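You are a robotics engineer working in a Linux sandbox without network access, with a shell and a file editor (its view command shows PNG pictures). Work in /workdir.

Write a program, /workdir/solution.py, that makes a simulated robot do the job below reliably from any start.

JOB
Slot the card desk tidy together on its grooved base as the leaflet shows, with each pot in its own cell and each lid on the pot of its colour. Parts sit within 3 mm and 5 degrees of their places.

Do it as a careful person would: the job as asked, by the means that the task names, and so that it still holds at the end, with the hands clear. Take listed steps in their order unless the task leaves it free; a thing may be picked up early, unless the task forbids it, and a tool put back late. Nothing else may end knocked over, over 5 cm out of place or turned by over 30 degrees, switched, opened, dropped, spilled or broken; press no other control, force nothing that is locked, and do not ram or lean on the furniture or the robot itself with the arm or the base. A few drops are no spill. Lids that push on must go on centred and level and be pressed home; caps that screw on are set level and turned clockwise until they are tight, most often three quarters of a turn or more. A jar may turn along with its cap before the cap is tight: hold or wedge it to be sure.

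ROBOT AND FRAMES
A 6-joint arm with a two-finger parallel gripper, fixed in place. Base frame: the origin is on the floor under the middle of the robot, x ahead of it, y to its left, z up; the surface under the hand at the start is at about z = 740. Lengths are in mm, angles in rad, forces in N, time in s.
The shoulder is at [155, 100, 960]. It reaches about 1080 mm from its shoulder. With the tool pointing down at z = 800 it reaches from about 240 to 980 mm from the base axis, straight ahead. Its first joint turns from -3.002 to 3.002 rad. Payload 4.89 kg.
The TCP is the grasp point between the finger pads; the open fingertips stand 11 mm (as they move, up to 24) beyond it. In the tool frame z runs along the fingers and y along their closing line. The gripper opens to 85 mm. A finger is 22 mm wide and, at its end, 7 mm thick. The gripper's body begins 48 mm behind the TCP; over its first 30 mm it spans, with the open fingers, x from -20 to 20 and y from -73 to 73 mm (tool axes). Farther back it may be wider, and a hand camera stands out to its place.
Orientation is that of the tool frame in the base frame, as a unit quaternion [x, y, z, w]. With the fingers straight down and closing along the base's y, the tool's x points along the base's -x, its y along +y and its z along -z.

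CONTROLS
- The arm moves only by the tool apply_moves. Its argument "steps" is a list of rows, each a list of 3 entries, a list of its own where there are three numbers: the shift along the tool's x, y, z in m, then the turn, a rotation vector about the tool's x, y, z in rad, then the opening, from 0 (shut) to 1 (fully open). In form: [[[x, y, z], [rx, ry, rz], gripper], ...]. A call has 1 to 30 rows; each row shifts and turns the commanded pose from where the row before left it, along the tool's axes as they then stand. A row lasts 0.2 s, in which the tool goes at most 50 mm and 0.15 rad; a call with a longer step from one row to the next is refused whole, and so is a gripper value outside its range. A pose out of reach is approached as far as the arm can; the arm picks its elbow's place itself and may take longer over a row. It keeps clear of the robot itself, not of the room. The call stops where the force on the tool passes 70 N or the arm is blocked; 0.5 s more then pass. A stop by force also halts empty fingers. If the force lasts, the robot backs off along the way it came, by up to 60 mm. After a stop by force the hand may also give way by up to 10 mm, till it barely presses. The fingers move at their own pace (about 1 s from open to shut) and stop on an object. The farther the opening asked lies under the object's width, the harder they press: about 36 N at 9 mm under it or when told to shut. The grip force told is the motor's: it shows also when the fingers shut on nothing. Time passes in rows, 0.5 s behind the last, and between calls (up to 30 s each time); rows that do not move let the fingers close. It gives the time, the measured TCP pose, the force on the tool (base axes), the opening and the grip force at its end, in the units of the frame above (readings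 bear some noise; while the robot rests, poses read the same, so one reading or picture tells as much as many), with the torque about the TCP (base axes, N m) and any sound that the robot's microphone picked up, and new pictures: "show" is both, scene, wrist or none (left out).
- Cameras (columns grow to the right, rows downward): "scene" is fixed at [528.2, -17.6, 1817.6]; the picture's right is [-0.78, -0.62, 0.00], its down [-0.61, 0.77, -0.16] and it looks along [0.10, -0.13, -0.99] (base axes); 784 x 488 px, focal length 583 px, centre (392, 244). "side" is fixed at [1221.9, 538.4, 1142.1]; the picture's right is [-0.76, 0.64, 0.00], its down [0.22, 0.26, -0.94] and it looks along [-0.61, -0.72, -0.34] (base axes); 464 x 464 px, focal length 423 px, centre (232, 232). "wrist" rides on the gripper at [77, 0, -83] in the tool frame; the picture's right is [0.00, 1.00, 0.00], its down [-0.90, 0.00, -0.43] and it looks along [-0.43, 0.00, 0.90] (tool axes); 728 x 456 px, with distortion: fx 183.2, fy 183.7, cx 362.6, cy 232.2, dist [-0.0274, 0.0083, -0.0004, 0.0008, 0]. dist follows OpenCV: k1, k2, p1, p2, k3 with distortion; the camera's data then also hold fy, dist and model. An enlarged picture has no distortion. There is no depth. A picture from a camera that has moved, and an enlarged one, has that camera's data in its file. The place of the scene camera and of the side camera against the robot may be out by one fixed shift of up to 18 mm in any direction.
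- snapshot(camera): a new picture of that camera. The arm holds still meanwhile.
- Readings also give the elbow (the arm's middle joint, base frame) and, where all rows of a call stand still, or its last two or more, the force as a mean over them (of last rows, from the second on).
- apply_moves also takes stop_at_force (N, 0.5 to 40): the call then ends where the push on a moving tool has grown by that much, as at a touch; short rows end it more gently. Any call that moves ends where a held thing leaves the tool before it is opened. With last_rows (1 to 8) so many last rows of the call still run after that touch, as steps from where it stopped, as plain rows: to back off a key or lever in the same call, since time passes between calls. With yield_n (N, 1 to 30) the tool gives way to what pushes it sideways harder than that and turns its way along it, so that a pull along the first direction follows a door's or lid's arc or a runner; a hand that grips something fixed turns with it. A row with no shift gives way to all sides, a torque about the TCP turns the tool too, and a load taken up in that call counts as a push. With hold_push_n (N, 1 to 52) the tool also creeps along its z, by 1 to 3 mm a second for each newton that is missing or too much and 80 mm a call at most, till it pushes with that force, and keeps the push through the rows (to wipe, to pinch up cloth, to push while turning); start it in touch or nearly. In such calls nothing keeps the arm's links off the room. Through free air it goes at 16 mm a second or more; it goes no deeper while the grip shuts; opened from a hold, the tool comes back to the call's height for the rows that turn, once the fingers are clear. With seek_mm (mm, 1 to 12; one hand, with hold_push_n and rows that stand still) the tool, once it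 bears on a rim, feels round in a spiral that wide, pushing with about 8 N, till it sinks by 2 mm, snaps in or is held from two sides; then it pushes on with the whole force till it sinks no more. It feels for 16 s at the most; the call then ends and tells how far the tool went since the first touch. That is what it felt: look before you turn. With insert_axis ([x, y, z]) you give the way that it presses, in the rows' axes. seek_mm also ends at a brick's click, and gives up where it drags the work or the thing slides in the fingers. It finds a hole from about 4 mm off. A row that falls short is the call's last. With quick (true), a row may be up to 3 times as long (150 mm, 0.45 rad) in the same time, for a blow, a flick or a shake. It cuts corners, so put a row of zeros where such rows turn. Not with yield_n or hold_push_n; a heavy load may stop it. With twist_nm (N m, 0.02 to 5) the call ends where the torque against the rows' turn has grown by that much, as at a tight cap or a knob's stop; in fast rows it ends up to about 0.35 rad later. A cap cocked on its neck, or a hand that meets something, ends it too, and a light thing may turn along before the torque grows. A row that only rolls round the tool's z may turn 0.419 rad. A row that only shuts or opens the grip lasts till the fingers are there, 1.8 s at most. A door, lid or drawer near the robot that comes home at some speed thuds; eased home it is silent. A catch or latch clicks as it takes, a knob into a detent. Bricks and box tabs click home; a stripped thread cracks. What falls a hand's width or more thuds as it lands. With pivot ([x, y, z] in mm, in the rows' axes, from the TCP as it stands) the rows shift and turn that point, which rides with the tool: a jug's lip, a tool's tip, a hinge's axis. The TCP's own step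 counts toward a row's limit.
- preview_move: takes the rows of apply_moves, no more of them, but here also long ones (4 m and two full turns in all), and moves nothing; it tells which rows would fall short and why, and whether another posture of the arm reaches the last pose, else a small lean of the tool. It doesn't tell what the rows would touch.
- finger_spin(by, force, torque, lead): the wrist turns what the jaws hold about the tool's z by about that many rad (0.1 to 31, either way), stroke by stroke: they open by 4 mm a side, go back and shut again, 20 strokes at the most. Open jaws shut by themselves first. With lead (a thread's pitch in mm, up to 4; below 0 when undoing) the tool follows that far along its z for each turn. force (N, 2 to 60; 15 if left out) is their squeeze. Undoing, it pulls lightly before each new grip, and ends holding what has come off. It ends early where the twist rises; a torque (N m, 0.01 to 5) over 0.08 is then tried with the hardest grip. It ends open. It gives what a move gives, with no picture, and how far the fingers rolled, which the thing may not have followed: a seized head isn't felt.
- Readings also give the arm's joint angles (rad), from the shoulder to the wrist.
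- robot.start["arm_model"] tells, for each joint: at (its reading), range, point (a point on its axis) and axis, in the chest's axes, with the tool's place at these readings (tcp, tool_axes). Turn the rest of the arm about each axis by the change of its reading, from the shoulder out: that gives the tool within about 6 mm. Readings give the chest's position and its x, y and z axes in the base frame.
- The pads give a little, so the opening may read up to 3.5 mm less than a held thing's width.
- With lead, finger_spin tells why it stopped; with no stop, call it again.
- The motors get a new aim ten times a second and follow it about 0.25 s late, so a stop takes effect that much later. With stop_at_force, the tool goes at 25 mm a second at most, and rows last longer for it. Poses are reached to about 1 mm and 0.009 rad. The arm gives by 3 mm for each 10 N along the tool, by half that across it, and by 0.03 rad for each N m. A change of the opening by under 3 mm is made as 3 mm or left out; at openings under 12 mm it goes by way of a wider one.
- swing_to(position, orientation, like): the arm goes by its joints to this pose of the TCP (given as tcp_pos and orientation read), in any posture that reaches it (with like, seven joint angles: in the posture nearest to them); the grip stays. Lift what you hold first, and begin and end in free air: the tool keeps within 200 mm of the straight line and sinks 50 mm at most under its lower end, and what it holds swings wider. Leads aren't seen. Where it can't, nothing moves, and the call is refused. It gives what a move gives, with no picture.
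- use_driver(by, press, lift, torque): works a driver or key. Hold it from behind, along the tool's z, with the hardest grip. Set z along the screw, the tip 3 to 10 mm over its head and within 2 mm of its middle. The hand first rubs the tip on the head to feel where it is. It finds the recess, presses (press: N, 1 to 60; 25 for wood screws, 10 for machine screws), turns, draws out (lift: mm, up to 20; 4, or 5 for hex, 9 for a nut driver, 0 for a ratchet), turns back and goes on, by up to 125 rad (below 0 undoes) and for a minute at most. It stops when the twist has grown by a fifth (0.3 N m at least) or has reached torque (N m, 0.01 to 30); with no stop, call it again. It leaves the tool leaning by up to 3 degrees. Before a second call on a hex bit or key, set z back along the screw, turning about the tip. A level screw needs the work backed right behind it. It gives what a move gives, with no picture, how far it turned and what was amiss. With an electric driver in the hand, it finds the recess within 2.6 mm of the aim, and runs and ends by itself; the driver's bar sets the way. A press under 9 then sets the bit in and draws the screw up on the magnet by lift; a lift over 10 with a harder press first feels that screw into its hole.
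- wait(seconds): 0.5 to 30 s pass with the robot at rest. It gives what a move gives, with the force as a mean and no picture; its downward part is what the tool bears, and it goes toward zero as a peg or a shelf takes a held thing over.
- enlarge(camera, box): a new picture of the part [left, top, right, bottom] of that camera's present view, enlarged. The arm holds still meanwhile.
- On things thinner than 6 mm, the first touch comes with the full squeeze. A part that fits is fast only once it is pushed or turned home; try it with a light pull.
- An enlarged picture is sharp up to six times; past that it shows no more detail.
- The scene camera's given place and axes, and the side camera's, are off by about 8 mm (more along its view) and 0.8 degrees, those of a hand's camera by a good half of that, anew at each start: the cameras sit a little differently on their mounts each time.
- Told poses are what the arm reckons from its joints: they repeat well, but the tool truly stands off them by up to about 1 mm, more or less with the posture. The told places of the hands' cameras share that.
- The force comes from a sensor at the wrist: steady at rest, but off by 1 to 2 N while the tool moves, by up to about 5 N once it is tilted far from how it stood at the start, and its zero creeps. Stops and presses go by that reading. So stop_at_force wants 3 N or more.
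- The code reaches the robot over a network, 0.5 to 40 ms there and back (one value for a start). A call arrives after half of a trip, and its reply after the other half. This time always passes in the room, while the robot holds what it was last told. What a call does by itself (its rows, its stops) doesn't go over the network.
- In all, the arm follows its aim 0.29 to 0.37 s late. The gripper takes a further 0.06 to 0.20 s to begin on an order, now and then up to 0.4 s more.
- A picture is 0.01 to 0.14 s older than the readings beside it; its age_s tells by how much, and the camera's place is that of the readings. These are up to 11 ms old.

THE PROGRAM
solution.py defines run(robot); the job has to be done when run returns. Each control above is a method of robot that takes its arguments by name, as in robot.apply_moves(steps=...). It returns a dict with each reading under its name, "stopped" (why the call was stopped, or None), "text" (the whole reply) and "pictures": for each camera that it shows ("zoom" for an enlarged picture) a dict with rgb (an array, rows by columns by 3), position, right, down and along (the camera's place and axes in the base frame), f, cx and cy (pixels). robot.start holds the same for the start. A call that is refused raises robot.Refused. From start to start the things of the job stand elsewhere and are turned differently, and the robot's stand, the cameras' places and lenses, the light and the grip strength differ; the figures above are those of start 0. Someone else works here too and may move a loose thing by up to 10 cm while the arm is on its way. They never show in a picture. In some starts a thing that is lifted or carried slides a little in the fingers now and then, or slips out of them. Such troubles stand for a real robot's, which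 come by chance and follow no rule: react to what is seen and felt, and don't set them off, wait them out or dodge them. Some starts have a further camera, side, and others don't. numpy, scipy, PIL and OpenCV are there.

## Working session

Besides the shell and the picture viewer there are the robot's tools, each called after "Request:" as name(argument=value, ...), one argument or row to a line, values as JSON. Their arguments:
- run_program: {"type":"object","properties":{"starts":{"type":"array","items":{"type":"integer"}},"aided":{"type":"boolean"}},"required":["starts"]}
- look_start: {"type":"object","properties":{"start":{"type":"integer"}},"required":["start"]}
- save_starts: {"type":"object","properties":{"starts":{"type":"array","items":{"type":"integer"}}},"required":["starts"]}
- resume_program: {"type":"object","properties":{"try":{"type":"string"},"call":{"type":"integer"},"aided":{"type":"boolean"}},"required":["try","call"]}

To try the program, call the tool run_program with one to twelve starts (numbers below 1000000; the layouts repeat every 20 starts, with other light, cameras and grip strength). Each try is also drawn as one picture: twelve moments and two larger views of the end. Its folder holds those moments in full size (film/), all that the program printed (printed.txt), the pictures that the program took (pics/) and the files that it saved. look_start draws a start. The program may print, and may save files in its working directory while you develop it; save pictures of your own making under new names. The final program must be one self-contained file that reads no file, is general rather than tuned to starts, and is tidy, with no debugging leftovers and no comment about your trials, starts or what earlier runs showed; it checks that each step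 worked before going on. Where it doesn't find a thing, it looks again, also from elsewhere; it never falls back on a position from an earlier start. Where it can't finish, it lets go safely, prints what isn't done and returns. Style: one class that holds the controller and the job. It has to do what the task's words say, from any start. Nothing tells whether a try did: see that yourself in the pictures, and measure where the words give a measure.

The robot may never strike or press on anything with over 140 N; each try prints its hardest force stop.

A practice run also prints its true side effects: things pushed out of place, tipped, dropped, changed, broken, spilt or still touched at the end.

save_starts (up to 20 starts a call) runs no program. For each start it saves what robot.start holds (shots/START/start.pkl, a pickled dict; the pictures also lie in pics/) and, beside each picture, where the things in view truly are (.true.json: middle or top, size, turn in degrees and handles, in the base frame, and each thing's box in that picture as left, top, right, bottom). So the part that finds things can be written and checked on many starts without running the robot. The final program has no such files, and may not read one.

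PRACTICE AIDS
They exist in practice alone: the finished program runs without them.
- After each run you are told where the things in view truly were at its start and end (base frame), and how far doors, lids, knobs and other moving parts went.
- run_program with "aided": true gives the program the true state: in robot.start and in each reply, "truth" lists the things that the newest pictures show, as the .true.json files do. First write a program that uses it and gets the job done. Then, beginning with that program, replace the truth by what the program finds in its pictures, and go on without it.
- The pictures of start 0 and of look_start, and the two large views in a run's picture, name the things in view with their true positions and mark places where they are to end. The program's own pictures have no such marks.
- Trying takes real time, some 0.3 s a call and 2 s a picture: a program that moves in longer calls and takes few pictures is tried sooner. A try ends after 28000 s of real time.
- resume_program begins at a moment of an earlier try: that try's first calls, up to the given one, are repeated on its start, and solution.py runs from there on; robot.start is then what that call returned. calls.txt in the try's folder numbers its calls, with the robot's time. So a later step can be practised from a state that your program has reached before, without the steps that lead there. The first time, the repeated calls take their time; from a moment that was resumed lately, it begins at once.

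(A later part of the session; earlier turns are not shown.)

```bash
cd /workdir; sed -n 1,400p dev/src/e_job.py
```

```text
from d_pictures import *


# ---------------------------------------------------------------- the job

TABLE = box(3000, 3000, (0, TABLE_Z))
LINK_RADIUS = 55.0
STANDOFF, HOVER, WIDE = 45.0, 25.0, 2000.0
PUSH_RUN, PUSHES = 17.0, (45, 75, 110)
ATTEMPTS = 16


class Setback(Exception):
    """A step did not work."""


class DeskTidy:
    """Controls the robot and builds the desk tidy."""

    def __init__(self, robot):
        self.robot, self.arm = robot, measure_arm(robot.start)
        self.mounts = {"wrist": np.eye(4), "scene": np.eye(4)}
        self.gains = {"wrist": 1.0, "scene": 1.0}
        self.base = self.rack = self.leaflet = self.held = None
        self.board = []
        self.parts = [Record(name=name, form=form, colour=colour, place=place, pose=None, spot=None,
                             sure=False, seated=False, misses=0) for name, form, colour, place in leaflet_steps()]
        self.rng = np.random.default_rng(0)
        self.setbacks = 0
        self.opening = FULL_GAP
        self.read(robot.start)
        self.aside = self.tool

    # ------------------------------------------------------------ moving

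    def read(self, reply):
        self.tool = pose(reply["tcp_pos"], Rotation.from_quat(reply["orientation"]).as_matrix())
        self.gap = reply["finger_gap"]
        self.gripping = reply["grip_force"] > 5

    def move(self, poses, gap=None, **guard):
        """Takes the tool through the poses. Tells whether something stopped it."""
        self.opening = self.opening if gap is None else gap
        steps = [twist(inverse(A) @ B) for A, B in zip([self.tool] + poses, poses)]
        rows = [[(step[:3] / 1000).tolist(), step[3:].tolist(), self.opening / FULL_GAP] for step in steps]
        for first in range(0, len(rows), 30):
            reply = self.robot.apply_moves(steps=rows[first:first + 30], **guard)
            self.read(reply)
            if self.held and (self.gap < 0.4 * self.held.grip.width or not self.gripping):
                self.forget(self.unhand())
                raise Setback("it slipped out of the fingers")
            if reply["stopped"]:
                return True
        return False

    def go(self, goal, stride=30.0):
        if self.move(line(self.tool, goal, stride) + [goal]):
            raise Setback("the arm was stopped on its way")

    def feel(self, goal, force, stride=4.0):
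        """Goes slowly towards goal. Tells whether it met something first."""
        return self.move(line(self.tool, goal, stride), stop_at_force=force)

    def set_gap(self, gap):
        self.move([self.tool], gap)

    def load(self):
        """The boxes of what the hand holds, in the tool's frame."""
        return placed(self.held.pose, [self.held.part.form.bounds]) if self.held else []

    def travel(self, goal, gap=None):
        """Goes up, across above the things on the table, and down to goal."""
        narrow, wide = sorted((self.gap, self.gap if gap is None else gap))
        boxes = hand_boxes(wide) + [box(11, wide / 2 + 7, (fingertip(narrow), -27))] + self.load()
        below, leaflet = [box(3000, 3000, (0, self.ceiling()))] + self.things(), self.leaflet_boxes(15)
        margin = min(10, self.room(np.array([self.tool, goal]), boxes, leaflet).min() - 1)
        for level in range(800, 1300, 10):
            start, end = (raised(T, max(0, level - T[2, 3])) for T in (self.tool, goal))
            way = np.array([start] + swing(self.arm, start, end, 2))
            if self.room(way, boxes, below).min() > 15 and self.room(way, boxes, leaflet).min() > margin:
                break
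        else:
            raise Setback("there is no free way")
        if start[2, 3] > self.tool[2, 3] + 2:
            self.go(start)
        if self.move(swing(self.arm, self.tool, end) + [end], gap) or apart(self.tool, end)[0] > 10:
            raise Setback("the arm did not get to where it was sent")
        if end[2, 3] > goal[2, 3] + 2 and self.feel(goal, 8, 10.0):
            raise Setback("something is in the way")

    def settle(self, point, target, ways, tolerance):
        """Brings a point of the tool to target along the given ways; the arm's aim goes in coarse steps."""
        for attempt in range(8):
            miss = (target - apply(self.tool, point)) @ ways @ ways.T
            if length(miss) < tolerance + 0.05 * attempt:
                break
            self.move([shifted(self.tool, miss)] * 2)

    # ------------------------------------------------------------ what stands where

    def leaflet_boxes(self, margin=0.0):
        if self.leaflet is None:
            return []
        return [(middle, half + margin) for middle, half in placed(self.leaflet, LEAFLET_BOXES)]

    def solids(self, parts):
        return [b for part in parts if part.pose is not None for b in placed(part.pose, part.form.model.boxes)]

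    def things(self, *without, base=True, rack=True):
        """The boxes of all that is known to stand on the table."""
        return (placed(self.base, BASE.boxes) * base + placed(self.rack, RACK.boxes) * rack
                + self.solids(part for part in self.parts if not any(part is other for other in without)))

    def twins(self, part):
        """The other parts of the same colour."""
        return [other for other in self.parts if other.colour == part.colour and other is not part]

    def forget(self, part):
        part.spot, part.pose, part.sure = centre(part), None, False

    def ceiling(self):
        """The height that things may reach unknown to the robot. A lost part may stand on end or on others."""
        return 940 if any(part.spot is not None for part in self.parts) else 840

    def room(self, tools, boxes, obstacles):
        """The room round the hand and the arm at each of the tool poses."""
        links = distances(posture(self.arm, tools).links, obstacles).min((1, 2)) - LINK_RADIUS
        return np.minimum(links, clearance(tools, boxes, obstacles))

    # ------------------------------------------------------------ looking

    def look(self, middle, span, camera="wrist"):
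        """A picture, enlarged to show what lies within span of middle."""
        lens = self.robot.start["pictures"][camera]
        eye = self.tool @ CAMERA if camera == "wrist" else make_view(lens).told
        whole = Record(pose=eye @ self.mounts[camera], f=lens["f"], centre=np.array([lens["cx"], lens["cy"]]))
        size = np.array(lens["rgb"].shape[1::-1])
        share = np.clip(2 * span * lens["f"] / max(apply(inverse(whole.pose), middle)[2], 1) / size[1], 1 / 6, 1)
        corner = np.clip(project(whole, middle) - share * size / 2, 0, (1 - share) * size)
        frame = [int(edge) for edge in (*corner, *(corner + share * size))]
        picture = self.robot.enlarge(camera=camera, box=frame)["pictures"]["zoom"]
        screens = finger_boxes(self.gap) + HOUSING + (CAMERA_BOXES if camera == "scene" else [])
        return make_view(picture, self.mounts[camera], self.gains[camera],
                         placed(self.tool, screens) + self.leaflet_boxes())

    def closeup(self, point):
        """A view past the fingertips of what lies round the point."""
        x, y, z = apply(inverse(self.tool), point)
        return self.look(apply(self.tool, (np.clip(x, 10, 30), y, z)), 65)

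    def visit(self, middle, span, earlier=(), height=0.0, axis=np.zeros(3)):
        """Looks at a spot with the hand's camera: from a free side, unlike the earlier views, best along axis."""
        boxes, tools = hand_boxes(FULL_GAP) + self.load(), []
        level = max(858 + height, self.ceiling() + 18, corners(self.things())[:, 2].max() + 18)
        for yaw, pitch in product(np.radians(np.arange(0, 360, 15)), np.radians((20, 10, 0, -10, -20, -30))):
            tool = downward(yaw=yaw, pitch=pitch)
            tool = raised(tool, level - corners(placed(tool, boxes))[:, 2].min())
            eye = tool @ CAMERA
            tools.append(shifted(tool, middle - eye[:3, 3] - eye[:3, 2] * (middle[2] - eye[2, 3]) / eye[2, 2]))
        tools = np.array(tools)
        eyes, arm = tools @ CAMERA, posture(self.arm, tools)
        cost = 3 * np.abs(tools[:, 2, 0]) + 0.4 * np.abs(arm.roll - posture(self.arm, self.tool[None]).roll)
        cost += self.setbacks * self.rng.uniform(0, 0.5, len(tools)) - 12 * np.abs(eyes[:, :3, 2] @ axis)
        cost += 100 * ~(arm.reached & posture(self.arm, raised(tools, 45)).reached)
        cost += 100 * (self.room(tools, boxes, [TABLE] + self.leaflet_boxes(15)) < 15)
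        others = self.things(*(part for part in self.parts if not part.sure)) + self.leaflet_boxes()
        for offset in product((-15, 15), (-15, 15), [0]):
            cost += 2 * hidden(eyes[:, :3, 3], np.tile(middle + offset, (len(eyes), 1)), others)
        for view in earlier:
            cost += 4 * np.exp(2 * (np.einsum("nij,ij->n", eyes[:, :3, :3], view.pose[:3, :3]) - 3))
        if cost.min() >= 100:
            raise Setback("it is out of the camera's reach")
        self.travel(tools[cost.argmin()], None if self.held else FULL_GAP)
        view = self.look(middle, span)
        view.screens += placed(self.tool, self.load())
        return view

    def survey(self):
        """Finds the base, the rack and the leaflet in the scene camera's picture."""
        picture, home = self.robot.start["pictures"]["scene"], self.tool
        for turn in (0.7, -0.7, 1.2, -1.2, None):
            view = make_view(picture)
            base = scan(view, BASE.marks, cast(view, view.centre, BASE_Z), 600, np.radians(np.arange(0, 360, 3)))
            view.gains = self.gains["scene"] = white_balance(view, base.pose)
            rack, leaflet = find_rack(view, base.pose[:3, 3]), find_leaflet(view, base.pose[:3, 3])
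            if base.support > 0.45 and rack.support > 0.42 and leaflet.support > 0.3:
                self.base, self.rack, self.leaflet, self.aside = base.pose, rack.pose, leaflet.pose, self.tool
                self.board = find_board(view, base.pose[:3, 3])
                return
            if turn is None:
                raise Setback("the base, the rack and the leaflet are not all in sight")
            self.go(raised(self.tool, max(0, 1080 - self.tool[2, 3])))
            self.move(swing(self.arm, self.tool, flat(0, 0, self.tool[2, 3] - home[2, 3], turn) @ home))
            picture = self.robot.snapshot(camera="scene")["pictures"]["scene"]

    def calibrate(self):
        """Finds how the hand's camera sits on its mount, and the base's true pose, from views all round it."""
        views, found, guess = [], [], self.base
        while len(found) < 6:
            if len(views) == 10:
                raise Setback("the base is not seen clearly")
            views.append(self.visit(guess[:3, 3], 100 if found else 150, views, height=40 * (len(views) % 2 == 0)))
            if not found:
                yaws = heading(guess) + np.radians(np.arange(-30, 31, 2))
                guess = max((scan(views[-1], BASE.marks, guess[:3, 3] + UP * dz, 130, yaws) for dz in (-12, 0, 12)),
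                            key=lambda hit: hit.support).pose
            sighting = fit(views[-1:], BASE, guess, (8, 8, 8, 0.02, 0.02, 0.03), climbs=2)
            if sighting.support > 0.55:
                found.append(sighting)
        matches = [sighting.matches[0] for sighting in found]
        guess = flat(*np.median([s.pose[:2, 3] for s in found], axis=0), BASE_Z, heading(found[0].pose))
        sigma = np.array([10, 10, 10, 0.02, 0.02, 0.02, 10, 10, 1, 0.004, 0.004, 0.05] + [0.4] * 3 * len(matches))

        def residuals(x):
            x = x * sigma
            for match, sway in zip(matches, x[12:].reshape(-1, 3)):
                match.view.pose = shifted(nudged(match.view.told, x[:6]), sway)
            return misses(matches, nudged(guess, x[6:12]))

        x = solve(residuals, np.zeros(len(sigma)), (100, 40, 15, 5, 2, 1, 1, 1))
        if np.abs(x[12:]).max() > 4 or np.median(np.abs(residuals(x))) > 0.8:
            raise Setback("the views of the base do not agree")
        base = nudged(guess, (x * sigma)[6:12])
        offset = pose((base[:3, 3] - self.base[:3, 3]) * (1, 1, 0))
        self.mounts["wrist"] = nudged(np.eye(4), (x * sigma)[:6])
        self.gains["wrist"] = white_balance(matches[0].view, base)
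        self.base = flat(*base[:3, 3], heading(base))
        self.rack, self.leaflet, self.board = offset @ self.rack, offset @ self.leaflet, placed(offset, self.board)
        told = make_view(self.robot.start["pictures"]["scene"]).told
        self.mounts["scene"] = inverse(told) @ offset @ told

    def find_walls(self):
        """Notes which wall stands in which lane, and measures the rack."""
        for part, y in zip(sorted(self.parts[:len(LANES)], key=lambda wall: wall.form is LONG_WALL), LANES):
            part.pose, part.sure = self.rack @ flat(0, y, 0), True
        self.rack = self.follow(self.rack, RACK)

    def riders(self, frame, stand):
        """The parts on the base or the rack, and the poses that they are taken to have on it."""
        back, reach = inverse(frame), stand.boxes[0][1][:2]
        return [(part, part.place if part.seated else back @ part.pose) for part in self.parts
                if part.pose is not None and (np.abs(apply(back, centre(part))[:2]) < reach).all()]

    def track(self, views, frame, stand, *guesses):
        """The pose of the base or the rack: near frame, unless a guess is better. The parts on it go along."""
        riders, level = self.riders(frame, stand), np.array([1, 1, 0.025, 1e-4, 1e-4, 0.007])
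        model = joined([(np.eye(4), stand)] + [(T, part.form.model) for part, T in riders if part.sure])
        others = self.things(*(part for part, _ in riders if part.sure), base=stand is RACK, rack=stand is BASE)
        whole = fit(views, model, frame, level * (2 + 2 * bool(guesses)), others, 1 + bool(guesses))
        for guess in guesses:
            whole = prefer(whole, fit(views, model, guess, level * 3, others, 2), 0.05)
        if whole.asked < 20 and not guesses:
            return frame
        if whole.support < 0.5:
            raise Setback("the base or the rack is not seen where it was")
        found = fit(views, stand, whole.pose, level * 0.7, others + placed(whole.pose, model.boxes[len(stand.boxes):]), 0)
        found = flat(*found.pose[:2, 3], frame[2, 3], heading(found.pose))
        for part, _ in riders:
            part.pose = found @ inverse(frame) @ part.pose
        return found

    def follow(self, frame, stand):
        """Looks whether the base or the rack has been moved, and gives its pose."""
        marks = joined([(np.eye(4), stand.marks)] + [(T, part.form.marks) for part, T in self.riders(frame, stand)
                                                     if part.sure and T[2, 2] > 0.99])
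        views, yaws = [], heading(frame) + np.radians(np.arange(-50, 51, 2))
        for _ in range(4):
            views.append(self.visit(frame[:3, 3], 200, views, height=50))
            with suppress(Setback):
                return self.track(views[-1:], frame, stand, scan(views[-1], marks, frame[:3, 3], 130, yaws).pose)
        raise Setback("the base or the rack is not in sight")

    def follow_stands(self, spot):
        """Looks whether the base or the rack has been moved, if it is near the spot."""
        if length((spot - self.base[:3, 3])[:2]) < 170:
            self.base = self.follow(self.base, BASE)
        if length((spot - self.rack[:3, 3])[:2]) < 170:
            self.rack = self.follow(self.rack, RACK)

    def measure(self, part, views):
        """Refines a part's pose with new views. Tells whether they bear it out."""
        others = self.things(part)
        found = refine(views, part.form, part.pose, others)
        part.sure = found.support > 0.45 and coverage(views, part.form, part.colour, found.pose, others, 1.0) > 0.6
        if part.sure:
            part.pose = found.pose
        return part.sure

    def notice(self, view, colours):
        """Measures the loose pots and lids that stand upright in a view of the hand's camera."""
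        for colour in colours:
            kin = [part for part in self.parts if part.colour == colour]
            loose = [part for part in kin if not part.seated]
            for outline in blobs(view, colour_mask(view, colour), 600, 12000):
                if len(shown(view, cast(view, outline, BASE_Z))) < 0.8 * len(outline):
                    continue
                if any(part.sure and outline_misfit(view, part.form, part.pose, outline) < 2 for part in kin):
                    continue
                options = [(recognise(view, part.form, colour, outline, self.things(*loose)), part) for part in loose]
                found, part = max(options, key=lambda option: option[0].merit, default=(None, None))
                if part and found.merit > 0.6 and found.pose[2, 2] > 0.85 and found.pose[2, 3] < BOARD_Z + 3:
                    if not part.sure or apart(part.pose, found.pose)[0] > 10:
                        part.pose, part.sure = found.pose, True

    def patches(self, part, view, least):
        """The outlines of what has the part's colour in a view and is no other part, and where they lie."""
        known = self.solids(twin for twin in self.twins(part) if twin.sure)
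        outlines = blobs(view, unexplained(view, part.colour, known), least, 15000)
        return [(outline, cast(view, outline.mean(0), BASE_Z + 10)) for outline in outlines]

    def sightings(self, part, view, tried):
        """The two likeliest spots, apart from those tried, where a view shows the part's colour."""
        middle = self.base[:3, 3] if part.spot is None else part.spot

        def doubt(patch):
            outline, spot = patch
            misfit = 0 if part.form.thin else match_outline(view, part.form, outline)[1][0]
            return misfit + length(spot - middle) / 300

        patches = [patch for patch in self.patches(part, view, 300) if all(length(patch[1] - s) > 50 for s in tried)]
        return [spot for _, spot in sorted(patches, key=doubt)[:2]]

    def haunts(self, part, tried):
        """Spots to look at for a part: where it was last, and where its colour shows as the hand tours the table."""
        base = self.base[:3, 3]
        if part.spot is not None:
            yield part.spot
        yield from self.sightings(part, self.look(base, WIDE, "scene"), tried)
        for stop in (1, -1.2, 0, -2):
            with suppress(Setback):
                view = self.visit(base + stop * (self.rack[:3, 3] - base), WIDE, height=120)
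                overview = self.look(base, WIDE, "scene")
                yield from self.sightings(part, overview, tried)
                yield from self.sightings(part, view, tried)

    def search(self, part, spot, guesses):
        """Looks for a part round a spot, from as many sides as it takes."""
        views, spot = [], np.array([*spot[:2], BASE_Z + 10])
        for _ in range(4):
            views.append(self.visit(spot, 130 if self.setbacks else 100, views, height=30 * bool(self.setbacks)))
            self.notice(views[-1], [colour for colour in PAINTS if not self.setbacks or colour != part.colour])
            near = [hint for view in views for _, hint in self.patches(part, view, 200) if length(hint - spot) < 150]
            if part.sure or len(views) == 2 and not near and length(spot - self.base[:3, 3]) > 120:
                return
            if len(views) == 1:
                spot = min(near, key=lambda hint: length(hint - spot), default=spot)
        twins = self.twins(part)
        found = hunt(views, part.form, part.colour, spot, self.solids(twins), self.things(*twins), guesses)
        if found.merit > 0.55:
            part.pose, part.spot = found.pose, None
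            if part.form.kind == "pot" and abs(part.pose[2, 2]) < 0.7:
                with suppress(Setback):
                    views.insert(0, self.visit(centre(part), 90, axis=part.pose[:3, 2]))
            part.pose, part.sure = refine(views, part.form, part.pose, self.things(part)).pose, True

    def locate(self, part):
        """Finds a part that is not known to be where it was."""
        spot = part.spot if part.pose is None else centre(part)
        if spot is not None:
            with suppress(Setback):
                self.follow_stands(spot)
        guesses, tried = [self.base @ part.place] * bool(self.setbacks), []
        if part.pose is not None:
            guesses.insert(0, part.pose)
            self.forget(part)
        for spot in self.haunts(part, tried):
            tried.append(spot)
            with suppress(Setback):
                self.search(part, spot, guesses)
            if part.sure:
                part.spot = None
                return
        raise Setback("it is not in sight")

    def take_stock(self):
        """Finds the pots and lids, so that the hand can keep clear of them."""
        for part in self.parts:
            if not part.sure:
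                with suppress(Setback):
                    self.locate(part)

    # ------------------------------------------------------------ choosing a hold

    def effort(self, tools, gaps, part):
        """How awkward it is to bring the hand to each of the tool poses and away; infinite where it can't be done."""
        obstacles = self.things(part) + self.board + [TABLE] + self.leaflet_boxes()
        room = np.where(tools[:, 2, 2] < -0.44, 25.0, 0.0)
        for back, up in ((0, 0), (STANDOFF, 0), (STANDOFF, 75), (0, 115), (15, 0), (30, 0), (0, 20), (0, 55)):
            stage = raised(backed(tools, back), up)
            room[~posture(self.arm, stage).reached] = 0
            for gap in np.unique(gaps):
                left = (room > 1) & (gaps == gap)
                room[left] = np.minimum(room[left], self.room(stage[left], hand_boxes(gap), obstacles))
        cost = np.maximum(5 - room, 0) + np.maximum(25 - clearance(tools, HOUSING, self.leaflet_boxes()), 0) / 5
        cost += 2 * (1 + tools[:, 2, 2]) + np.maximum(np.abs(posture(self.arm, tools).roll) - 2.7, 0) * 10
        return np.where(room > 1, cost + self.setbacks * self.rng.uniform(0, 0.7, len(tools)), np.inf)

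    def pickings(self, part, where, grips):
        """For each grip, the cost of taking the part from a pose. Edges are gripped only where they lie level."""
        tools, gaps = where @ column(grips, "pose"), column(grips, "gap")
```

```bash
cd /workdir; sed -n 401,803p dev/src/e_job.py
```

```text
        cost = self.effort(tools, gaps, part) + column(grips, "cost")
        cost[(column(grips, "deeper") > 0) & (np.abs(tools[:, 2, 1]) > 0.1)] = np.inf
        for gap, up in product(np.unique(gaps), (30, 60, 90)):
            left = np.flatnonzero(np.isfinite(cost) & (gaps == gap))
            way_down = raised(backed(tools[left], STANDOFF), up)
            cost[left[clearance(way_down, hand_boxes(gap), placed(where, part.form.model.boxes)) < 3.5]] = np.inf
        return cost

    def placings(self, part, grips):
        """For each of the part's turns and each grip, the cost of seating it."""
        return np.array([self.effort(self.base @ part.place @ turn @ column(grips, "pose"), column(grips, "gap"), part)
                         for turn in part.form.turns])

    def resting(self, rest):
        return (self.base if rest.site.on_base else self.rack) @ rest.pose

    def choose_rest(self, part, grip, seating):
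        """Where to set down a part that is held by grip so as to get a better hold, and what that costs.

        seating is the cost of seating the part with each of its grips.
        """
        form, others = part.form, self.things(part, base=False, rack=False) + self.leaflet_boxes()
        goals = np.array([self.resting(rest) for rest in form.rests])
        cost = self.effort(goals @ grip.pose, grip.gap, part) + column(form.rests, "cost")
        cost[clearance(goals, [form.bounds], others) < 15] = np.inf
        seating = np.minimum(seating, column(form.grips, "detour"))
        good = np.flatnonzero(seating <= seating.min() + 15)
        grips, best, least = [form.grips[k] for k in good], None, np.inf
        for rank, k in enumerate(np.argsort(cost + self.rng.uniform(0, 2, len(cost)))):
            if least <= cost[k] + rank:
                break
            total = cost[k] + min((self.pickings(part, goals[k], grips) + seating[good]).min(), 30)
            if total < least:
                best, least = form.rests[k], total
        return best, least

    def choose_grip(self, part):
        """The best grip, if any: one with which the part can be seated, or else set down for a better one."""
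        grips = part.form.grips
        taking, seating = self.pickings(part, part.pose, grips), self.placings(part, grips).min(0)
        cost = taking + seating
        for rank, k in enumerate(np.argsort(taking)[:np.isfinite(taking).sum()]):
            if cost.min() < taking[k] + 12 + rank:
                break
            cost[k] = min(cost[k], taking[k] + 6 + self.choose_rest(part, grips[k], seating)[1])
        return grips[cost.argmin()] if np.isfinite(cost.min()) else None

    def lowered(self, tools, part):
        """Poses of the shut hand, each just above the lowest surface where the fingers have room."""
        levels = np.array(sorted(LEVELS))
        tools = np.array([[raised(T, z + 1.5 + fingertip(0) - T[2, 3]) for z in levels] for T in tools])
        room = clearance(tools.reshape(-1, 4, 4), finger_boxes(0), self.things(part) + self.board)
        free = room.reshape(-1, len(levels)) > 1
        lowest = np.where(free.any(1), free.argmax(1), -1)
        return tools[np.arange(len(tools)), lowest], levels[lowest]

    def crowding(self, part, where):
        """How badly a lying part would be hemmed in, or near the table's front edge, at a pose."""
        points = apply(where, part.form.hull) * (1, 1, 0) + UP * (TABLE_Z + CARD)
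        points = np.concatenate([points + t * (points.mean(0) - points) for t in (0, 0.5)])
        room = distances(points, self.things(part) + self.board + self.leaflet_boxes(15)).min(1)
        ahead = -apply(inverse(self.base), points)[:, 1].min()
        return np.maximum(30 - room, 0).mean() + max(ahead - 140, 0) / 3

    def choose_push(self, part):
        """The poses through which the shut hand pushes a lying part to more open ground."""
        (middle, half), options = part.form.bounds, []
        frame, bottom = part.pose @ middle, apply(part.pose, part.form.hull)[:, 2].min()
        loose = self.things(part, base=False, rack=False) + self.leaflet_boxes(15)
        loose += [b for b in placed(self.base, BASE.boxes) + placed(self.rack, RACK.boxes[:1]) + self.board
                  if clearance(frame[None], [(np.eye(4), half)], [b])[0] > 3]
        for (point, inward, central), slant, distance in product(push_points(frame, half), (0, -0.5, 0.5), PUSHES):
            shift = apply(flat(0, 0, 0, slant), inward) * distance
            way = np.array([pushed(frame, half, point, t * shift) for t in np.linspace(0, 1, 6)])
            room = clearance(way, [(np.eye(4), half)], loose)
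            cost = self.crowding(part, way[-1] @ inverse(middle)) + distance / 20 + 6 * abs(slant)
            if room.min() > min(room[0], 3) - 1 and apart(way[0], way[-1])[1] < 0.9:
                options.append((cost + self.rng.uniform(0, 0.3 * self.setbacks), point, inward, shift, central))
        best, least = None, np.inf
        for (cost, point, inward, shift, central), quarter in product(sorted(options, key=lambda o: o[0]), range(4)):
            if cost >= least:
                break
            tool = downward(point - PUSH_RUN * inward, np.arctan2(inward[1], inward[0]) + quarter * np.pi / 2)
            tools, floors = self.lowered([tool] + line(tool, shifted(tool, shift + 8 * inward), 10), part)
            # Pushed off a prop near its middle, the part would drop away under the fingers.
            if floors[0] < (bottom + 2 if central else point[2]) and np.diff(floors).max() <= 0:
                cost += self.effort(tools, 0.0, part).max() / 2
                best, least = (tools, cost) if cost < least else (best, least)
        if best is None:
            raise Setback("there is no room to push it")
        return best

    # ------------------------------------------------------------ picking up

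    def pick(self, part):
        grip = self.choose_grip(part)
        part.sure = False
        if (grip is None or part.misses >= 3) and lies_low(part):
            with suppress(Setback):
                self.push_clear(part)
                grip = None
        if grip is None:
            raise Setback("it offers no hold where it lay")
        part.misses += 1
        self.travel(backed(part.pose @ grip.pose, STANDOFF), grip.gap)
        if not self.measure(part, [self.closeup(centre(part))]):
            raise Setback("it is no longer where it was")
        tool = part.pose @ grip.pose
        if apart(backed(tool, STANDOFF), self.tool)[0] > 8:
            raise Setback("it has shifted")
        part.sure = False
        self.go(backed(tool, STANDOFF - 5))
        try:
            self.grasp(tool, grip)
        except Setback:
            self.set_gap(grip.gap)
            self.go(backed(self.tool, STANDOFF), 10.0)
            raise
        # The pads square the part up between them.
        askew = twist(inverse(tool) @ self.tool) * (1, 0, 1, 0, 1, grip.round)
        self.held = Record(part=part, grip=grip, pose=inverse(nudged(grip.pose, askew)), tries=0)
        part.pose, part.misses = None, 0
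        self.go(raised(self.tool, 15), 5.0)
        self.draw_in()

    def push_clear(self, part):
        """Pushes a part that offers no hold to a better spot, with the shut fingertips close to the ground."""
        part.misses = 0
        tools = self.choose_push(part)
        self.travel(raised(tools[0], STANDOFF), 0.0)
        for here, there in zip(tools, tools[1:]):
            if self.tool[2, 3] > here[2, 3] + 1.5 and self.feel(raised(here, -3.5), 3, 2.0):
                self.go(raised(self.tool, 1.4))
            if self.feel(raised(there, self.tool[2, 3] - there[2, 3]), 4):
                break
        self.go(raised(self.tool, STANDOFF), 10.0)
        part.pose = shifted(part.pose, (self.tool - tools[0])[:3, 3] * (0.5, 0.5, 0))

    def draw_in(self):
        """Takes a part that stood in front of the base up slantwise, so as not to hold it over the table's edge."""
        ahead = -apply(inverse(self.base), apply(self.tool, self.held.pose[:3, 3]))[1] - 40
        boxes, things = hand_boxes(self.gap) + self.load(), self.things() + self.leaflet_boxes(15)
        for share, sideways, rise in product((1, 0.6) * bool(ahead > 70), (0, 0.6, -0.6), (50, 90)):
            goal = shifted(self.tool, self.base[:3, :3] @ (sideways * share * ahead, share * ahead, rise))
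            way = np.array(line(self.tool, goal, 8.0))
            if posture(self.arm, way).reached.all() and self.room(way, boxes, things).min() > 6:
                return self.go(goal, 15.0)

    def grasp(self, tool, grip):
        """Brings the open fingers to the tool pose and shuts them on the part."""
        if self.feel(tool, 6) and apart(self.tool, tool)[0] > 2.5:
            raise Setback("the fingers met something")
        self.settle((0, 0, 0), tool[:3, 3], np.eye(3), 1.0)
        if grip.deeper:
            growth = fingertip(grip.width) - fingertip(grip.gap)
            self.feel(backed(tool, -grip.deeper - growth), 4, 1.0)
            self.go(backed(self.tool, growth + 0.5))
        self.set_gap(grip.squeeze)
        if not self.gripping or abs(self.gap - grip.width) > 0.6 * min(grip.width, 6):
            raise Setback("the fingers missed it")

    def hold(self):
        """The grip as the part is now taken to sit in the fingers."""
        return replaced(self.held.grip, pose=inverse(self.held.pose))

    def unhand(self):
        """Notes that the held part is on its own from here on."""
        part, part.pose, self.held = self.held.part, self.tool @ self.held.pose, None
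        return part

    def release(self):
        gap = self.held.grip.gap
        self.unhand()
        self.set_gap(gap)
        self.go(backed(self.tool, STANDOFF), 10.0)
        self.go(raised(self.tool, 40))

    # ------------------------------------------------------------ putting down

    def check_hold(self, view):
        """Measures how the part sits in the fingers. A pinched wall shows the camera its edge only."""
        held, form = self.held, self.held.part.form
        model, spin = joined([(held.pose, form.model)]), 0.06 if held.grip.round else 0.005
        if form.thin and held.grip.width == CARD:
            found = fit([view], model, self.tool, (0.1, 0.5, 0.1, 0.005, 0.0005, 0.004))
        else:
            found = prefer(fit([view], model, self.tool, (0.4, 0.5, 0.4, 0.005, 0.008, spin)),
                           fit([view], model, self.tool, (3, 0.6, 3, 0.02, 0.07, spin + 0.03), climbs=2), 0.2)
        held.pose = inverse(self.tool) @ found.pose @ held.pose

    def hover(self, goal, height):
        """Carries the part to above a goal and gives a view of both."""
        self.travel(raised(goal, height + HOVER) @ inverse(self.held.pose))
        view = self.closeup(goal[:3, 3] + UP * (height + HOVER))
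        self.check_hold(view)
        view.screens += placed(self.tool @ self.held.pose, self.held.part.form.model.boxes)
        return view

    def socket(self, part, view):
        """The part's place, as the things that it goes into are seen to stand."""
        kinds = {"long wall": (), "short wall": ("long wall",), "pot": ("long wall", "short wall"), "lid": ("pot",)}
        mates = [other for other in self.parts if other.seated and other.form.kind in kinds[part.form.kind]
                 and (part.form is not LID or other.colour == part.colour)]
        back = inverse(part.place)
        model = joined([(back @ other.place, other.form.model) for other in mates] or [(back, BASE)])
        guess = self.base @ part.place
        if part.form is LID:
            guess[:2, 3] = mates[0].pose[:2, 3]
        found = fit([view], model, guess, (2, 2, 0.5, 0.003, 0.003, 0.02), self.things(*mates, base=bool(mates)))
        if found.asked < 20:
            return guess
        if found.support < 0.4:
            raise Setback("its place is not seen clearly")
        return found.pose

    def tap(self, tool, point, ways, seat):
        """Lowers a point of the held part as far as the tool pose has it, with small side steps till it sinks in."""
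        def height():
            return (apply(self.tool, point) - apply(tool, point))[2]

        highest = 0.0
        for step in TAPS if seat.stride.all() else SLIT_TAPS:
            aim = shifted(tool, ways @ (step * seat.stride))
            self.go(raised(aim, height()), 10.0)
            if self.feel(raised(aim, seat.entry + 4), 6, 5.0):
                self.go(raised(self.tool, 4))
            self.settle(point, apply(aim, point), ways * (seat.stride > 0), 0.25 * seat.stride[1])
            self.feel(raised(self.tool, -height() - 5), seat.press, 2.5)
            if height() < max(seat.caught, highest - 0.7 * seat.entry):
                return
            highest = max(highest, height())
            self.go(raised(self.tool, max(14, seat.entry + 6 - height())), 8.0)
        raise Setback("it does not go in")

    def push_in(self, goal):
        """Lowers a short wall, a pot or a lid straight into its place, and wiggles home what may have caught."""
        tool, form = goal @ inverse(self.held.pose), self.held.part.form
        self.tap(tool, self.held.pose[:3, 3], goal[:3, :2], form.seat)
        if form is LID or self.tool[2, 3] > tool[2, 3] + 2:
            middle, way = self.tool, unit(np.cross(tool[:3, 1], UP))
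            for side in (1.5, -1.5, 0):
                self.go(raised(shifted(middle, side * way), self.tool[2, 3] - middle[2, 3] + 2))
                self.feel(raised(self.tool, tool[2, 3] - self.tool[2, 3] - 5), form.seat.press, 2.5)

    def tip_in(self, goal, butt):
        """Sets a wall into a slit with one corner first; with butt, that corner is drawn to the slit's end."""
        tool, across = goal @ inverse(self.held.pose), goal[:3, 1]
        along = np.cross(across, UP)
        along *= np.sign(along @ (apply(tool, (20, 0, 0)) - apply(goal, self.held.part.form.bounds[0][:3, 3]))) or 1
        hull = apply(goal, self.held.part.form.hull * (1, 0, 1))
        corner = hull[(hull @ (along - UP)).argmax()]
        point, inset = apply(inverse(tool), corner), 5.0 * butt
        tilted = pose(corner - inset * along, np.cross(UP, along) * np.radians(6)) @ pose(-corner) @ tool
        self.tap(tilted, point, np.column_stack([along, across]), SLIT)
        self.go(raised(self.tool, 3))
        if butt:
            self.feel(shifted(self.tool, along * (2.5 + (corner - apply(self.tool, point)) @ along)), 3, 1.0)
        self.go(pose(apply(self.tool, point), tool[:3, :3]) @ pose(-point), 4.0)
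        self.feel(raised(self.tool, -8), 6, 2.0)

    def press(self, height):
        """Presses what lies under the hand down to a height with the shut fingertips."""
        above = self.tool
        self.set_gap(0)
        self.feel(raised(above, height - 4 - corners(placed(above, finger_boxes(0)))[:, 2].min()), 12)
        self.go(above)

    def put(self, part, turn):
        """Seats the held part and looks at the result."""
        view = self.hover(self.base @ part.place @ turn, part.form.seat.entry)
        goal = self.socket(part, view) @ turn
        self.held.tries += 1
        if part.form is LONG_WALL:
            self.tip_in(goal, butt=True)
        else:
            self.push_in(goal)
        caught = (self.tool @ self.held.pose)[2, 3] > goal[2, 3] + 3 and part.form is not LID
        self.release()
        part.pose = goal
        if caught:
            self.press(goal[2, 3] + 2 * part.form.half[2])
        view = self.look(centre(part), 95)
        with suppress(Setback):
            self.base = self.track([view], self.base, BASE)
        part.sure = self.measure(part, [view]) and self.judge(part)
        if not part.sure:
            raise Setback("it is not seen in its place")

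    def park(self):
        """Sets the held part down where it can be taken anew."""
        part = self.held.part
        rest = self.choose_rest(part, self.hold(), self.placings(part, part.form.grips).min(0))[0]
        if rest is None:
            raise Setback("there is nowhere to set it down")
        screens = self.hover(self.resting(rest), RAIL_HEIGHT).screens
        view = replaced(self.look(self.resting(rest)[:3, 3], 90), screens=screens)
        if rest.site.on_base:
            self.base = self.track([view], self.base, BASE)
        else:
            self.rack = self.track([view], self.rack, RACK)
        goal = self.resting(rest)
        if rest.site.slotted:
            self.tip_in(goal, butt=False)
        else:
            self.go(raised(goal, HOVER) @ inverse(self.held.pose), 10.0)
            self.feel(raised(self.tool, -HOVER - RAIL_HEIGHT), 3, 2.5)
        self.release()

    def judge(self, part):
        """Notes and tells whether a measured part is in its place."""
        middle = part.form.bounds[0]
        distance, angle = min((apart(self.base @ part.place @ turn @ middle, part.pose @ middle)
                               for turn in part.form.turns), key=lambda error: error[1])
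        part.seated = distance < 2.8 and angle < (0.045 if part.form is LONG_WALL else 0.08)
        return part.seated

    # ------------------------------------------------------------ the whole job

    def persist(self, name, step):
        """Does a step until it works."""
        for self.setbacks in range(ATTEMPTS):
            try:
                return step()
            except (Setback, self.robot.Refused) as trouble:
                print(f"{name}: {trouble}")
        raise Setback(f"gave up on the {name}")

    def install(self, part):
        """Brings a part to its place from wherever it is, with new holds on the way if need be."""
        if self.setbacks and self.held:
            self.check_hold(self.closeup(apply(self.tool, self.held.pose[:3, 3])))
            self.follow_stands(self.tool[:3, 3])
        if not self.held:
            if self.setbacks % 4 == 3:
                self.review()
                if self.next_part() is not part:
                    return
            if not part.sure:
                self.locate(part)
            if self.judge(part):
                return
            self.pick(part)
        efforts = self.placings(part, [self.hold()])
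        if np.isinf(efforts.min()) or self.held.tries >= 2:
            self.park()
            raise Setback("it needs another hold")
        self.put(part, part.form.turns[efforts.argmin()])

    def covered(self, part):
        """Whether pots hide a wall, or its lid hides a pot."""
        if part.form.thin:
            return any(other.seated and other.form.kind == "pot" for other in self.parts)
        return any(twin.seated and twin.form is LID for twin in self.twins(part))

    def review(self):
        """Looks over the tidy from all sides. A part that has left its place is to be seated again."""
        self.base, views = self.follow(self.base, BASE), []
        for _ in range(4):
            views.append(self.visit(apply(self.base, (0, 0, 60)), 95, views, height=50 * bool(self.setbacks)))
        self.base = self.track(views, self.base, BASE)
        for part in [part for part in self.parts if part.seated and not self.covered(part)]:
            part.seated = part.sure = self.measure(part, views) and self.judge(part)

    def finish(self):
        """Sets down what the hand still holds and takes the hand away."""
        with suppress(Setback, self.robot.Refused):
            if self.held:
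                self.park()
        with suppress(Setback, self.robot.Refused):
            if self.held:
                self.feel(raised(self.tool, TABLE_Z - self.tool[2, 3]), 4, 5.0)
                self.release()
        with suppress(Setback, self.robot.Refused):
            if self.base is not None:
                self.travel(self.aside, FULL_GAP)

    def next_part(self):
        return next((part for part in self.parts if not part.seated), None)

    def assemble(self):
        for _ in range(2 * len(self.parts)):
            if part := self.next_part():
                self.persist(part.name, lambda: self.install(part))

    def run(self):
        try:
            self.survey()
            self.persist("base", self.calibrate)
            self.persist("rack", self.find_walls)
            self.setbacks = 0
            self.take_stock()
            self.assemble()
            self.persist("last look", self.review)
            self.assemble()
        except (Setback, self.robot.Refused) as trouble:
            print(trouble)
        self.finish()
        missing = [part.name for part in self.parts if not part.seated]
        print("Not in place: " + ", ".join(missing) if missing else "The desk tidy is complete.")


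def run(robot):
    DeskTidy(robot).run()
```

```bash
cd /workdir; cat dev/sh.sh; cat dev/debug.py | head -120; cat runs/035_start9/printed.txt
```

```text
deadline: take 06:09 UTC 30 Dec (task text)
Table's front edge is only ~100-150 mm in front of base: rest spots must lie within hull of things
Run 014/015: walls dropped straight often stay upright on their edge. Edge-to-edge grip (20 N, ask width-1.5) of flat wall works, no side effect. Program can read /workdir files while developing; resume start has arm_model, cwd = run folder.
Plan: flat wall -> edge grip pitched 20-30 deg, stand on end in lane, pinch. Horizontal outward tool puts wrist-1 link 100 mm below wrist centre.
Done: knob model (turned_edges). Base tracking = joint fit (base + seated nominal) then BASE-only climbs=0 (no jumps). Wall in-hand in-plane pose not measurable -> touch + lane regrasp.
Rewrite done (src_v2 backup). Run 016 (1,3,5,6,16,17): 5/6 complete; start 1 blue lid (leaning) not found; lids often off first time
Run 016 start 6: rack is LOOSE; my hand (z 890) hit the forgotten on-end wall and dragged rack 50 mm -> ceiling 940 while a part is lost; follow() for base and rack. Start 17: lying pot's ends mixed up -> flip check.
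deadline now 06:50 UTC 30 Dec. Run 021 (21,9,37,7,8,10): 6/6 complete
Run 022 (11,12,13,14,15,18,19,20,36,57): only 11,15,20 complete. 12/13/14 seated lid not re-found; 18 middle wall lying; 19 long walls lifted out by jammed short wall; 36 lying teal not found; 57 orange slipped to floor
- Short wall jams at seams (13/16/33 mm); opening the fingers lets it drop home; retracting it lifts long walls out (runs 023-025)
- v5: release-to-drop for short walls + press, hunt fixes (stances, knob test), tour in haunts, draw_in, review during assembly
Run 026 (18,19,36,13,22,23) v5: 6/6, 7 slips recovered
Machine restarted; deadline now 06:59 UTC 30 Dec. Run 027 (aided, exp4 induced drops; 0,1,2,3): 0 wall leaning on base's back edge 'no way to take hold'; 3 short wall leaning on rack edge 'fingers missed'
- added slide()/choose_slide() fallback; exp5.py (resume 027_start0 call 43 / 027_start3 call 157; dev/case.txt). Run 028: wall did not follow the fingertips
clean(){ sed 's/  */ /g; s/{.stop_at_force.: \([0-9.]*\)}/feel\1/; s/stopped in row.*/STOP/; s/\[ /[/g' | cut -c1-150; }
show(){ awk -v a="$2" -v b="$3" 'match($0,/^\[[0-9]+/){n=substr($0,2,RLENGTH-1)+0} n>=a&&n<=b' runs/$1/log.txt | clean | head -${4:-70}; }
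brief(){ show $1 $2 $3 5000 | grep -E "CHOOSE|grip w|hunt|!!|FORGET|JUDGE|PARK|grasp|stopped" | head -${4:-50}; }
import pickle, time, traceback, builtins
LOGFILE = open('log.txt', 'w')
def note(*a, flush=True):
    builtins.print(*a, file=LOGFILE, flush=True)
def print(*a):
    note('!!', *a); builtins.print(f'[{Spy.calls}]', *a)
np.set_printoptions(precision=2, suppress=True, linewidth=200)
DEG = np.array([1, 1, 1, 57.3, 57.3, 57.3])
_fit = fit
LOG, VIEWS = [], {}
def fit(views, model, guess, sigma, others=(), climbs=1):
    r = _fit(views, model, guess, sigma, others, climbs)
    import sys
    caller = sys._getframe(1).f_code.co_name
    if caller == 'refine': caller = sys._getframe(2).f_code.co_name
    if caller == 'right_way_round': caller = 'flip'
    LOG.append(dict(caller=caller, views=[(getattr(v, 'n', -1), v.pose, v.gains, v.screens) for v in views], model=model,
                    guess=guess, sigma=sigma, others=list(others), climbs=climbs, pose=r.pose, support=r.support))
    if caller not in ("recognise", "hunt", "rate"):
        note(f'      fit#{len(LOG) - 1} {caller} pic {[getattr(v, "n", -1) for v in views]} sup {r.support:.2f}/{r.asked}', twist(inverse(guess) @ r.pose) * DEG)
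    return r
_recognise = recognise
def recognise(view, form, colour, outline, others):
    r = _recognise(view, form, colour, outline, others)
    note(f'      recognise pic {view.n} {colour} {form.kind} merit {r.merit:.2f} at', apply(r.pose, form.bounds[0][:3, 3]), f'tilt {np.degrees(np.arccos(r.pose[2, 2])):.0f}')
    return r

_hunt = hunt
def hunt(views, form, colour, *a):
    r = _hunt(views, form, colour, *a)
    if r.merit:
        k = max(i for i, e in enumerate(LOG) if e['pose'] is r.pose)
        note(f'      hunt#{k} pics {[v.n for v in views]} {colour} {form.kind} merit {r.merit:.2f} sup {r.support:.2f}/{r.asked} at', apply(r.pose, form.bounds[0][:3, 3]), 'up', r.pose[2, :3])
    else: note(f'      hunt pics {[v.n for v in views]} nothing')
    return r

class Spy:
    clock = calls = 0
    def __init__(s, robot):
        s.robot, s.start, s.Refused, s.n, s.last = robot, robot.start, robot.Refused, 0, robot.start
    def __getattr__(s, name):
        def call(**k):
            s.n += 1; Spy.calls = s.n
            s.last = getattr(s.robot, name)(**k)
            s.clock = s.last.get('clock', s.clock)
            return s.last
        return call

class Debug(DeskTidy):
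    goal = None
    def say(s, *a):
        note(f'[{s.robot.n} t{s.robot.clock:.0f} c{time.process_time():.0f}]', *a, flush=True)
    def move(s, poses, gap=None, **guard):
        try:
            return super().move(poses, gap, **guard)
        finally:
            r = s.robot.last
            if s.goal is not None and s.held:
                s.say('   ', {k: v for k, v in guard.items() if k != 'insert_axis'} or '', 'in goal', twist(inverse(s.goal) @ s.tool @ s.held.pose) * DEG,
                      'F', r['force'], 'gap', r['finger_gap'], (r['stopped'] or '')[:40])
            elif r['stopped']:
                s.say('    stopped', r['stopped'][:200], s.tool[:3, 3], 'F', r['force'], 'gap', r['finger_gap'])
    def look(s, middle, span, camera='wrist'):
        v = super().look(middle, span, camera); v.n = s.robot.n; VIEWS[v.n] = (v.pose, v.gains, v.screens)
        return v
    def tip_in(s, goal, butt):
        s.goal = goal
        try: super().tip_in(goal, butt)
        finally: s.goal = None
    def push_in(s, goal):
        s.goal = goal
        try: super().push_in(goal)
        finally: s.goal = None
    def choose_grip(s, part):
        s.say('CHOOSE', part.name, 'at', centre(part), 'up', part.pose[2, :3], 'yaw', round(np.degrees(heading(part.pose))))
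        g = super().choose_grip(part)
        if g is None: return g
        s.say('  grip w', g.width, g.pose[:3, 3], 'z', g.pose[:3, 2], 'x', g.pose[:3, 0], 'tilt', round(np.degrees(np.arccos(-(part.pose @ g.pose)[2, 2]))))
        return g
    def grasp(s, tool, grip):
        try: super().grasp(tool, grip)
        finally: s.say('  grasp', twist(inverse(tool) @ s.tool) * DEG, 'gap', s.gap, s.robot.last['grip_force'], 'F', s.robot.last['force'])
    def check_hold(s, view):
        before = s.held.pose
        super().check_hold(view)
        s.say('  hold change (tool axes)', twist(s.held.pose @ inverse(before)) * DEG)
    def forget(s, part):
        super().forget(part)
        s.say('  FORGET', part.name, part.spot, s.robot.last['stopped'] or '', s.robot.last.get('sound', ''))
    def press(s, height):
        s.say('PRESS', height); f = s.feel
        def feel(*a):
            r = f(*a); s.say('   pressed to', corners(placed(s.tool, finger_boxes(0)))[:, 2].min() - height, r); return r
        s.feel = feel
        try: super().press(height)
        finally: del s.feel
    def choose_push(s, part):
        r = super().choose_push(part); s.say('PUSH from (part axes)', apply(inverse(part.pose @ part.form.bounds[0]), r[0][:3, 3] - UP * 24), 'z', r[[0, -1], 2, 3] - 25.5, 'shift in base axes', s.base[:3, :3].T @ (r[-1] - r[0])[:3, 3]); return r
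    def review(s):
        s.say('REVIEW'); super().review()
    def search(s, part, spot, guesses):
        s.say('SEARCH', part.name, spot); super().search(part, spot, guesses)
    def park(s):
        s.say('PARK')
        super().park()
    def calibrate(s):
        super().calibrate()
        s.say('mount', twist(s.mounts['wrist']) * DEG, 'base', twist(s.base) * DEG, 'gains', s.gains)
    def judge(s, part):
        r = super().judge(part)
        m = part.form.bounds[0]
        if length(centre(part) - (s.base @ part.place @ m)[:3, 3]) < 25:
            e = min((twist(inverse(s.base @ part.place @ m) @ part.pose @ t @ m) for t in part.form.turns), key=lambda e: length(e[3:]))
            s.say('JUDGE', part.name, part.seated, e * DEG, 'base', twist(s.base)[[0, 1, 5]] * DEG[[0, 1, 5]])
        return r

JOB = Debug
def run(robot):
    t0 = time.time()
    job = JOB(Spy(robot))
[101] (let go: hover)
[103] front long wall: it slipped out of the fingers
[127] front long wall: it slipped out of the fingers
[159] front long wall: the base or the rack is not seen where it was
[181] front long wall: it needs another hold
[200] front long wall: it is no longer where it was
[226] front long wall: the fingers missed it
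[250] front long wall: the fingers missed it
[390] middle long wall: it is not in sight
[481] front long wall: it needs another hold
[550] (let go: hover)
[552] short wall 2: it slipped out of the fingers
[597] (let go: hover)
[599] short wall 3: it slipped out of the fingers
[751] (let go: way)
[753] green pot: it slipped out of the fingers
[810] yellow pot: it slipped out of the fingers
[841] yellow pot: it needs another hold
[886] (let go: hover)
[888] red pot: it slipped out of the fingers
[935] (let go: way)
[937] green lid: it slipped out of the fingers
[1015] (let go: way)
[1017] red lid: it slipped out of the fingers
[1104] The desk tidy is complete.
```

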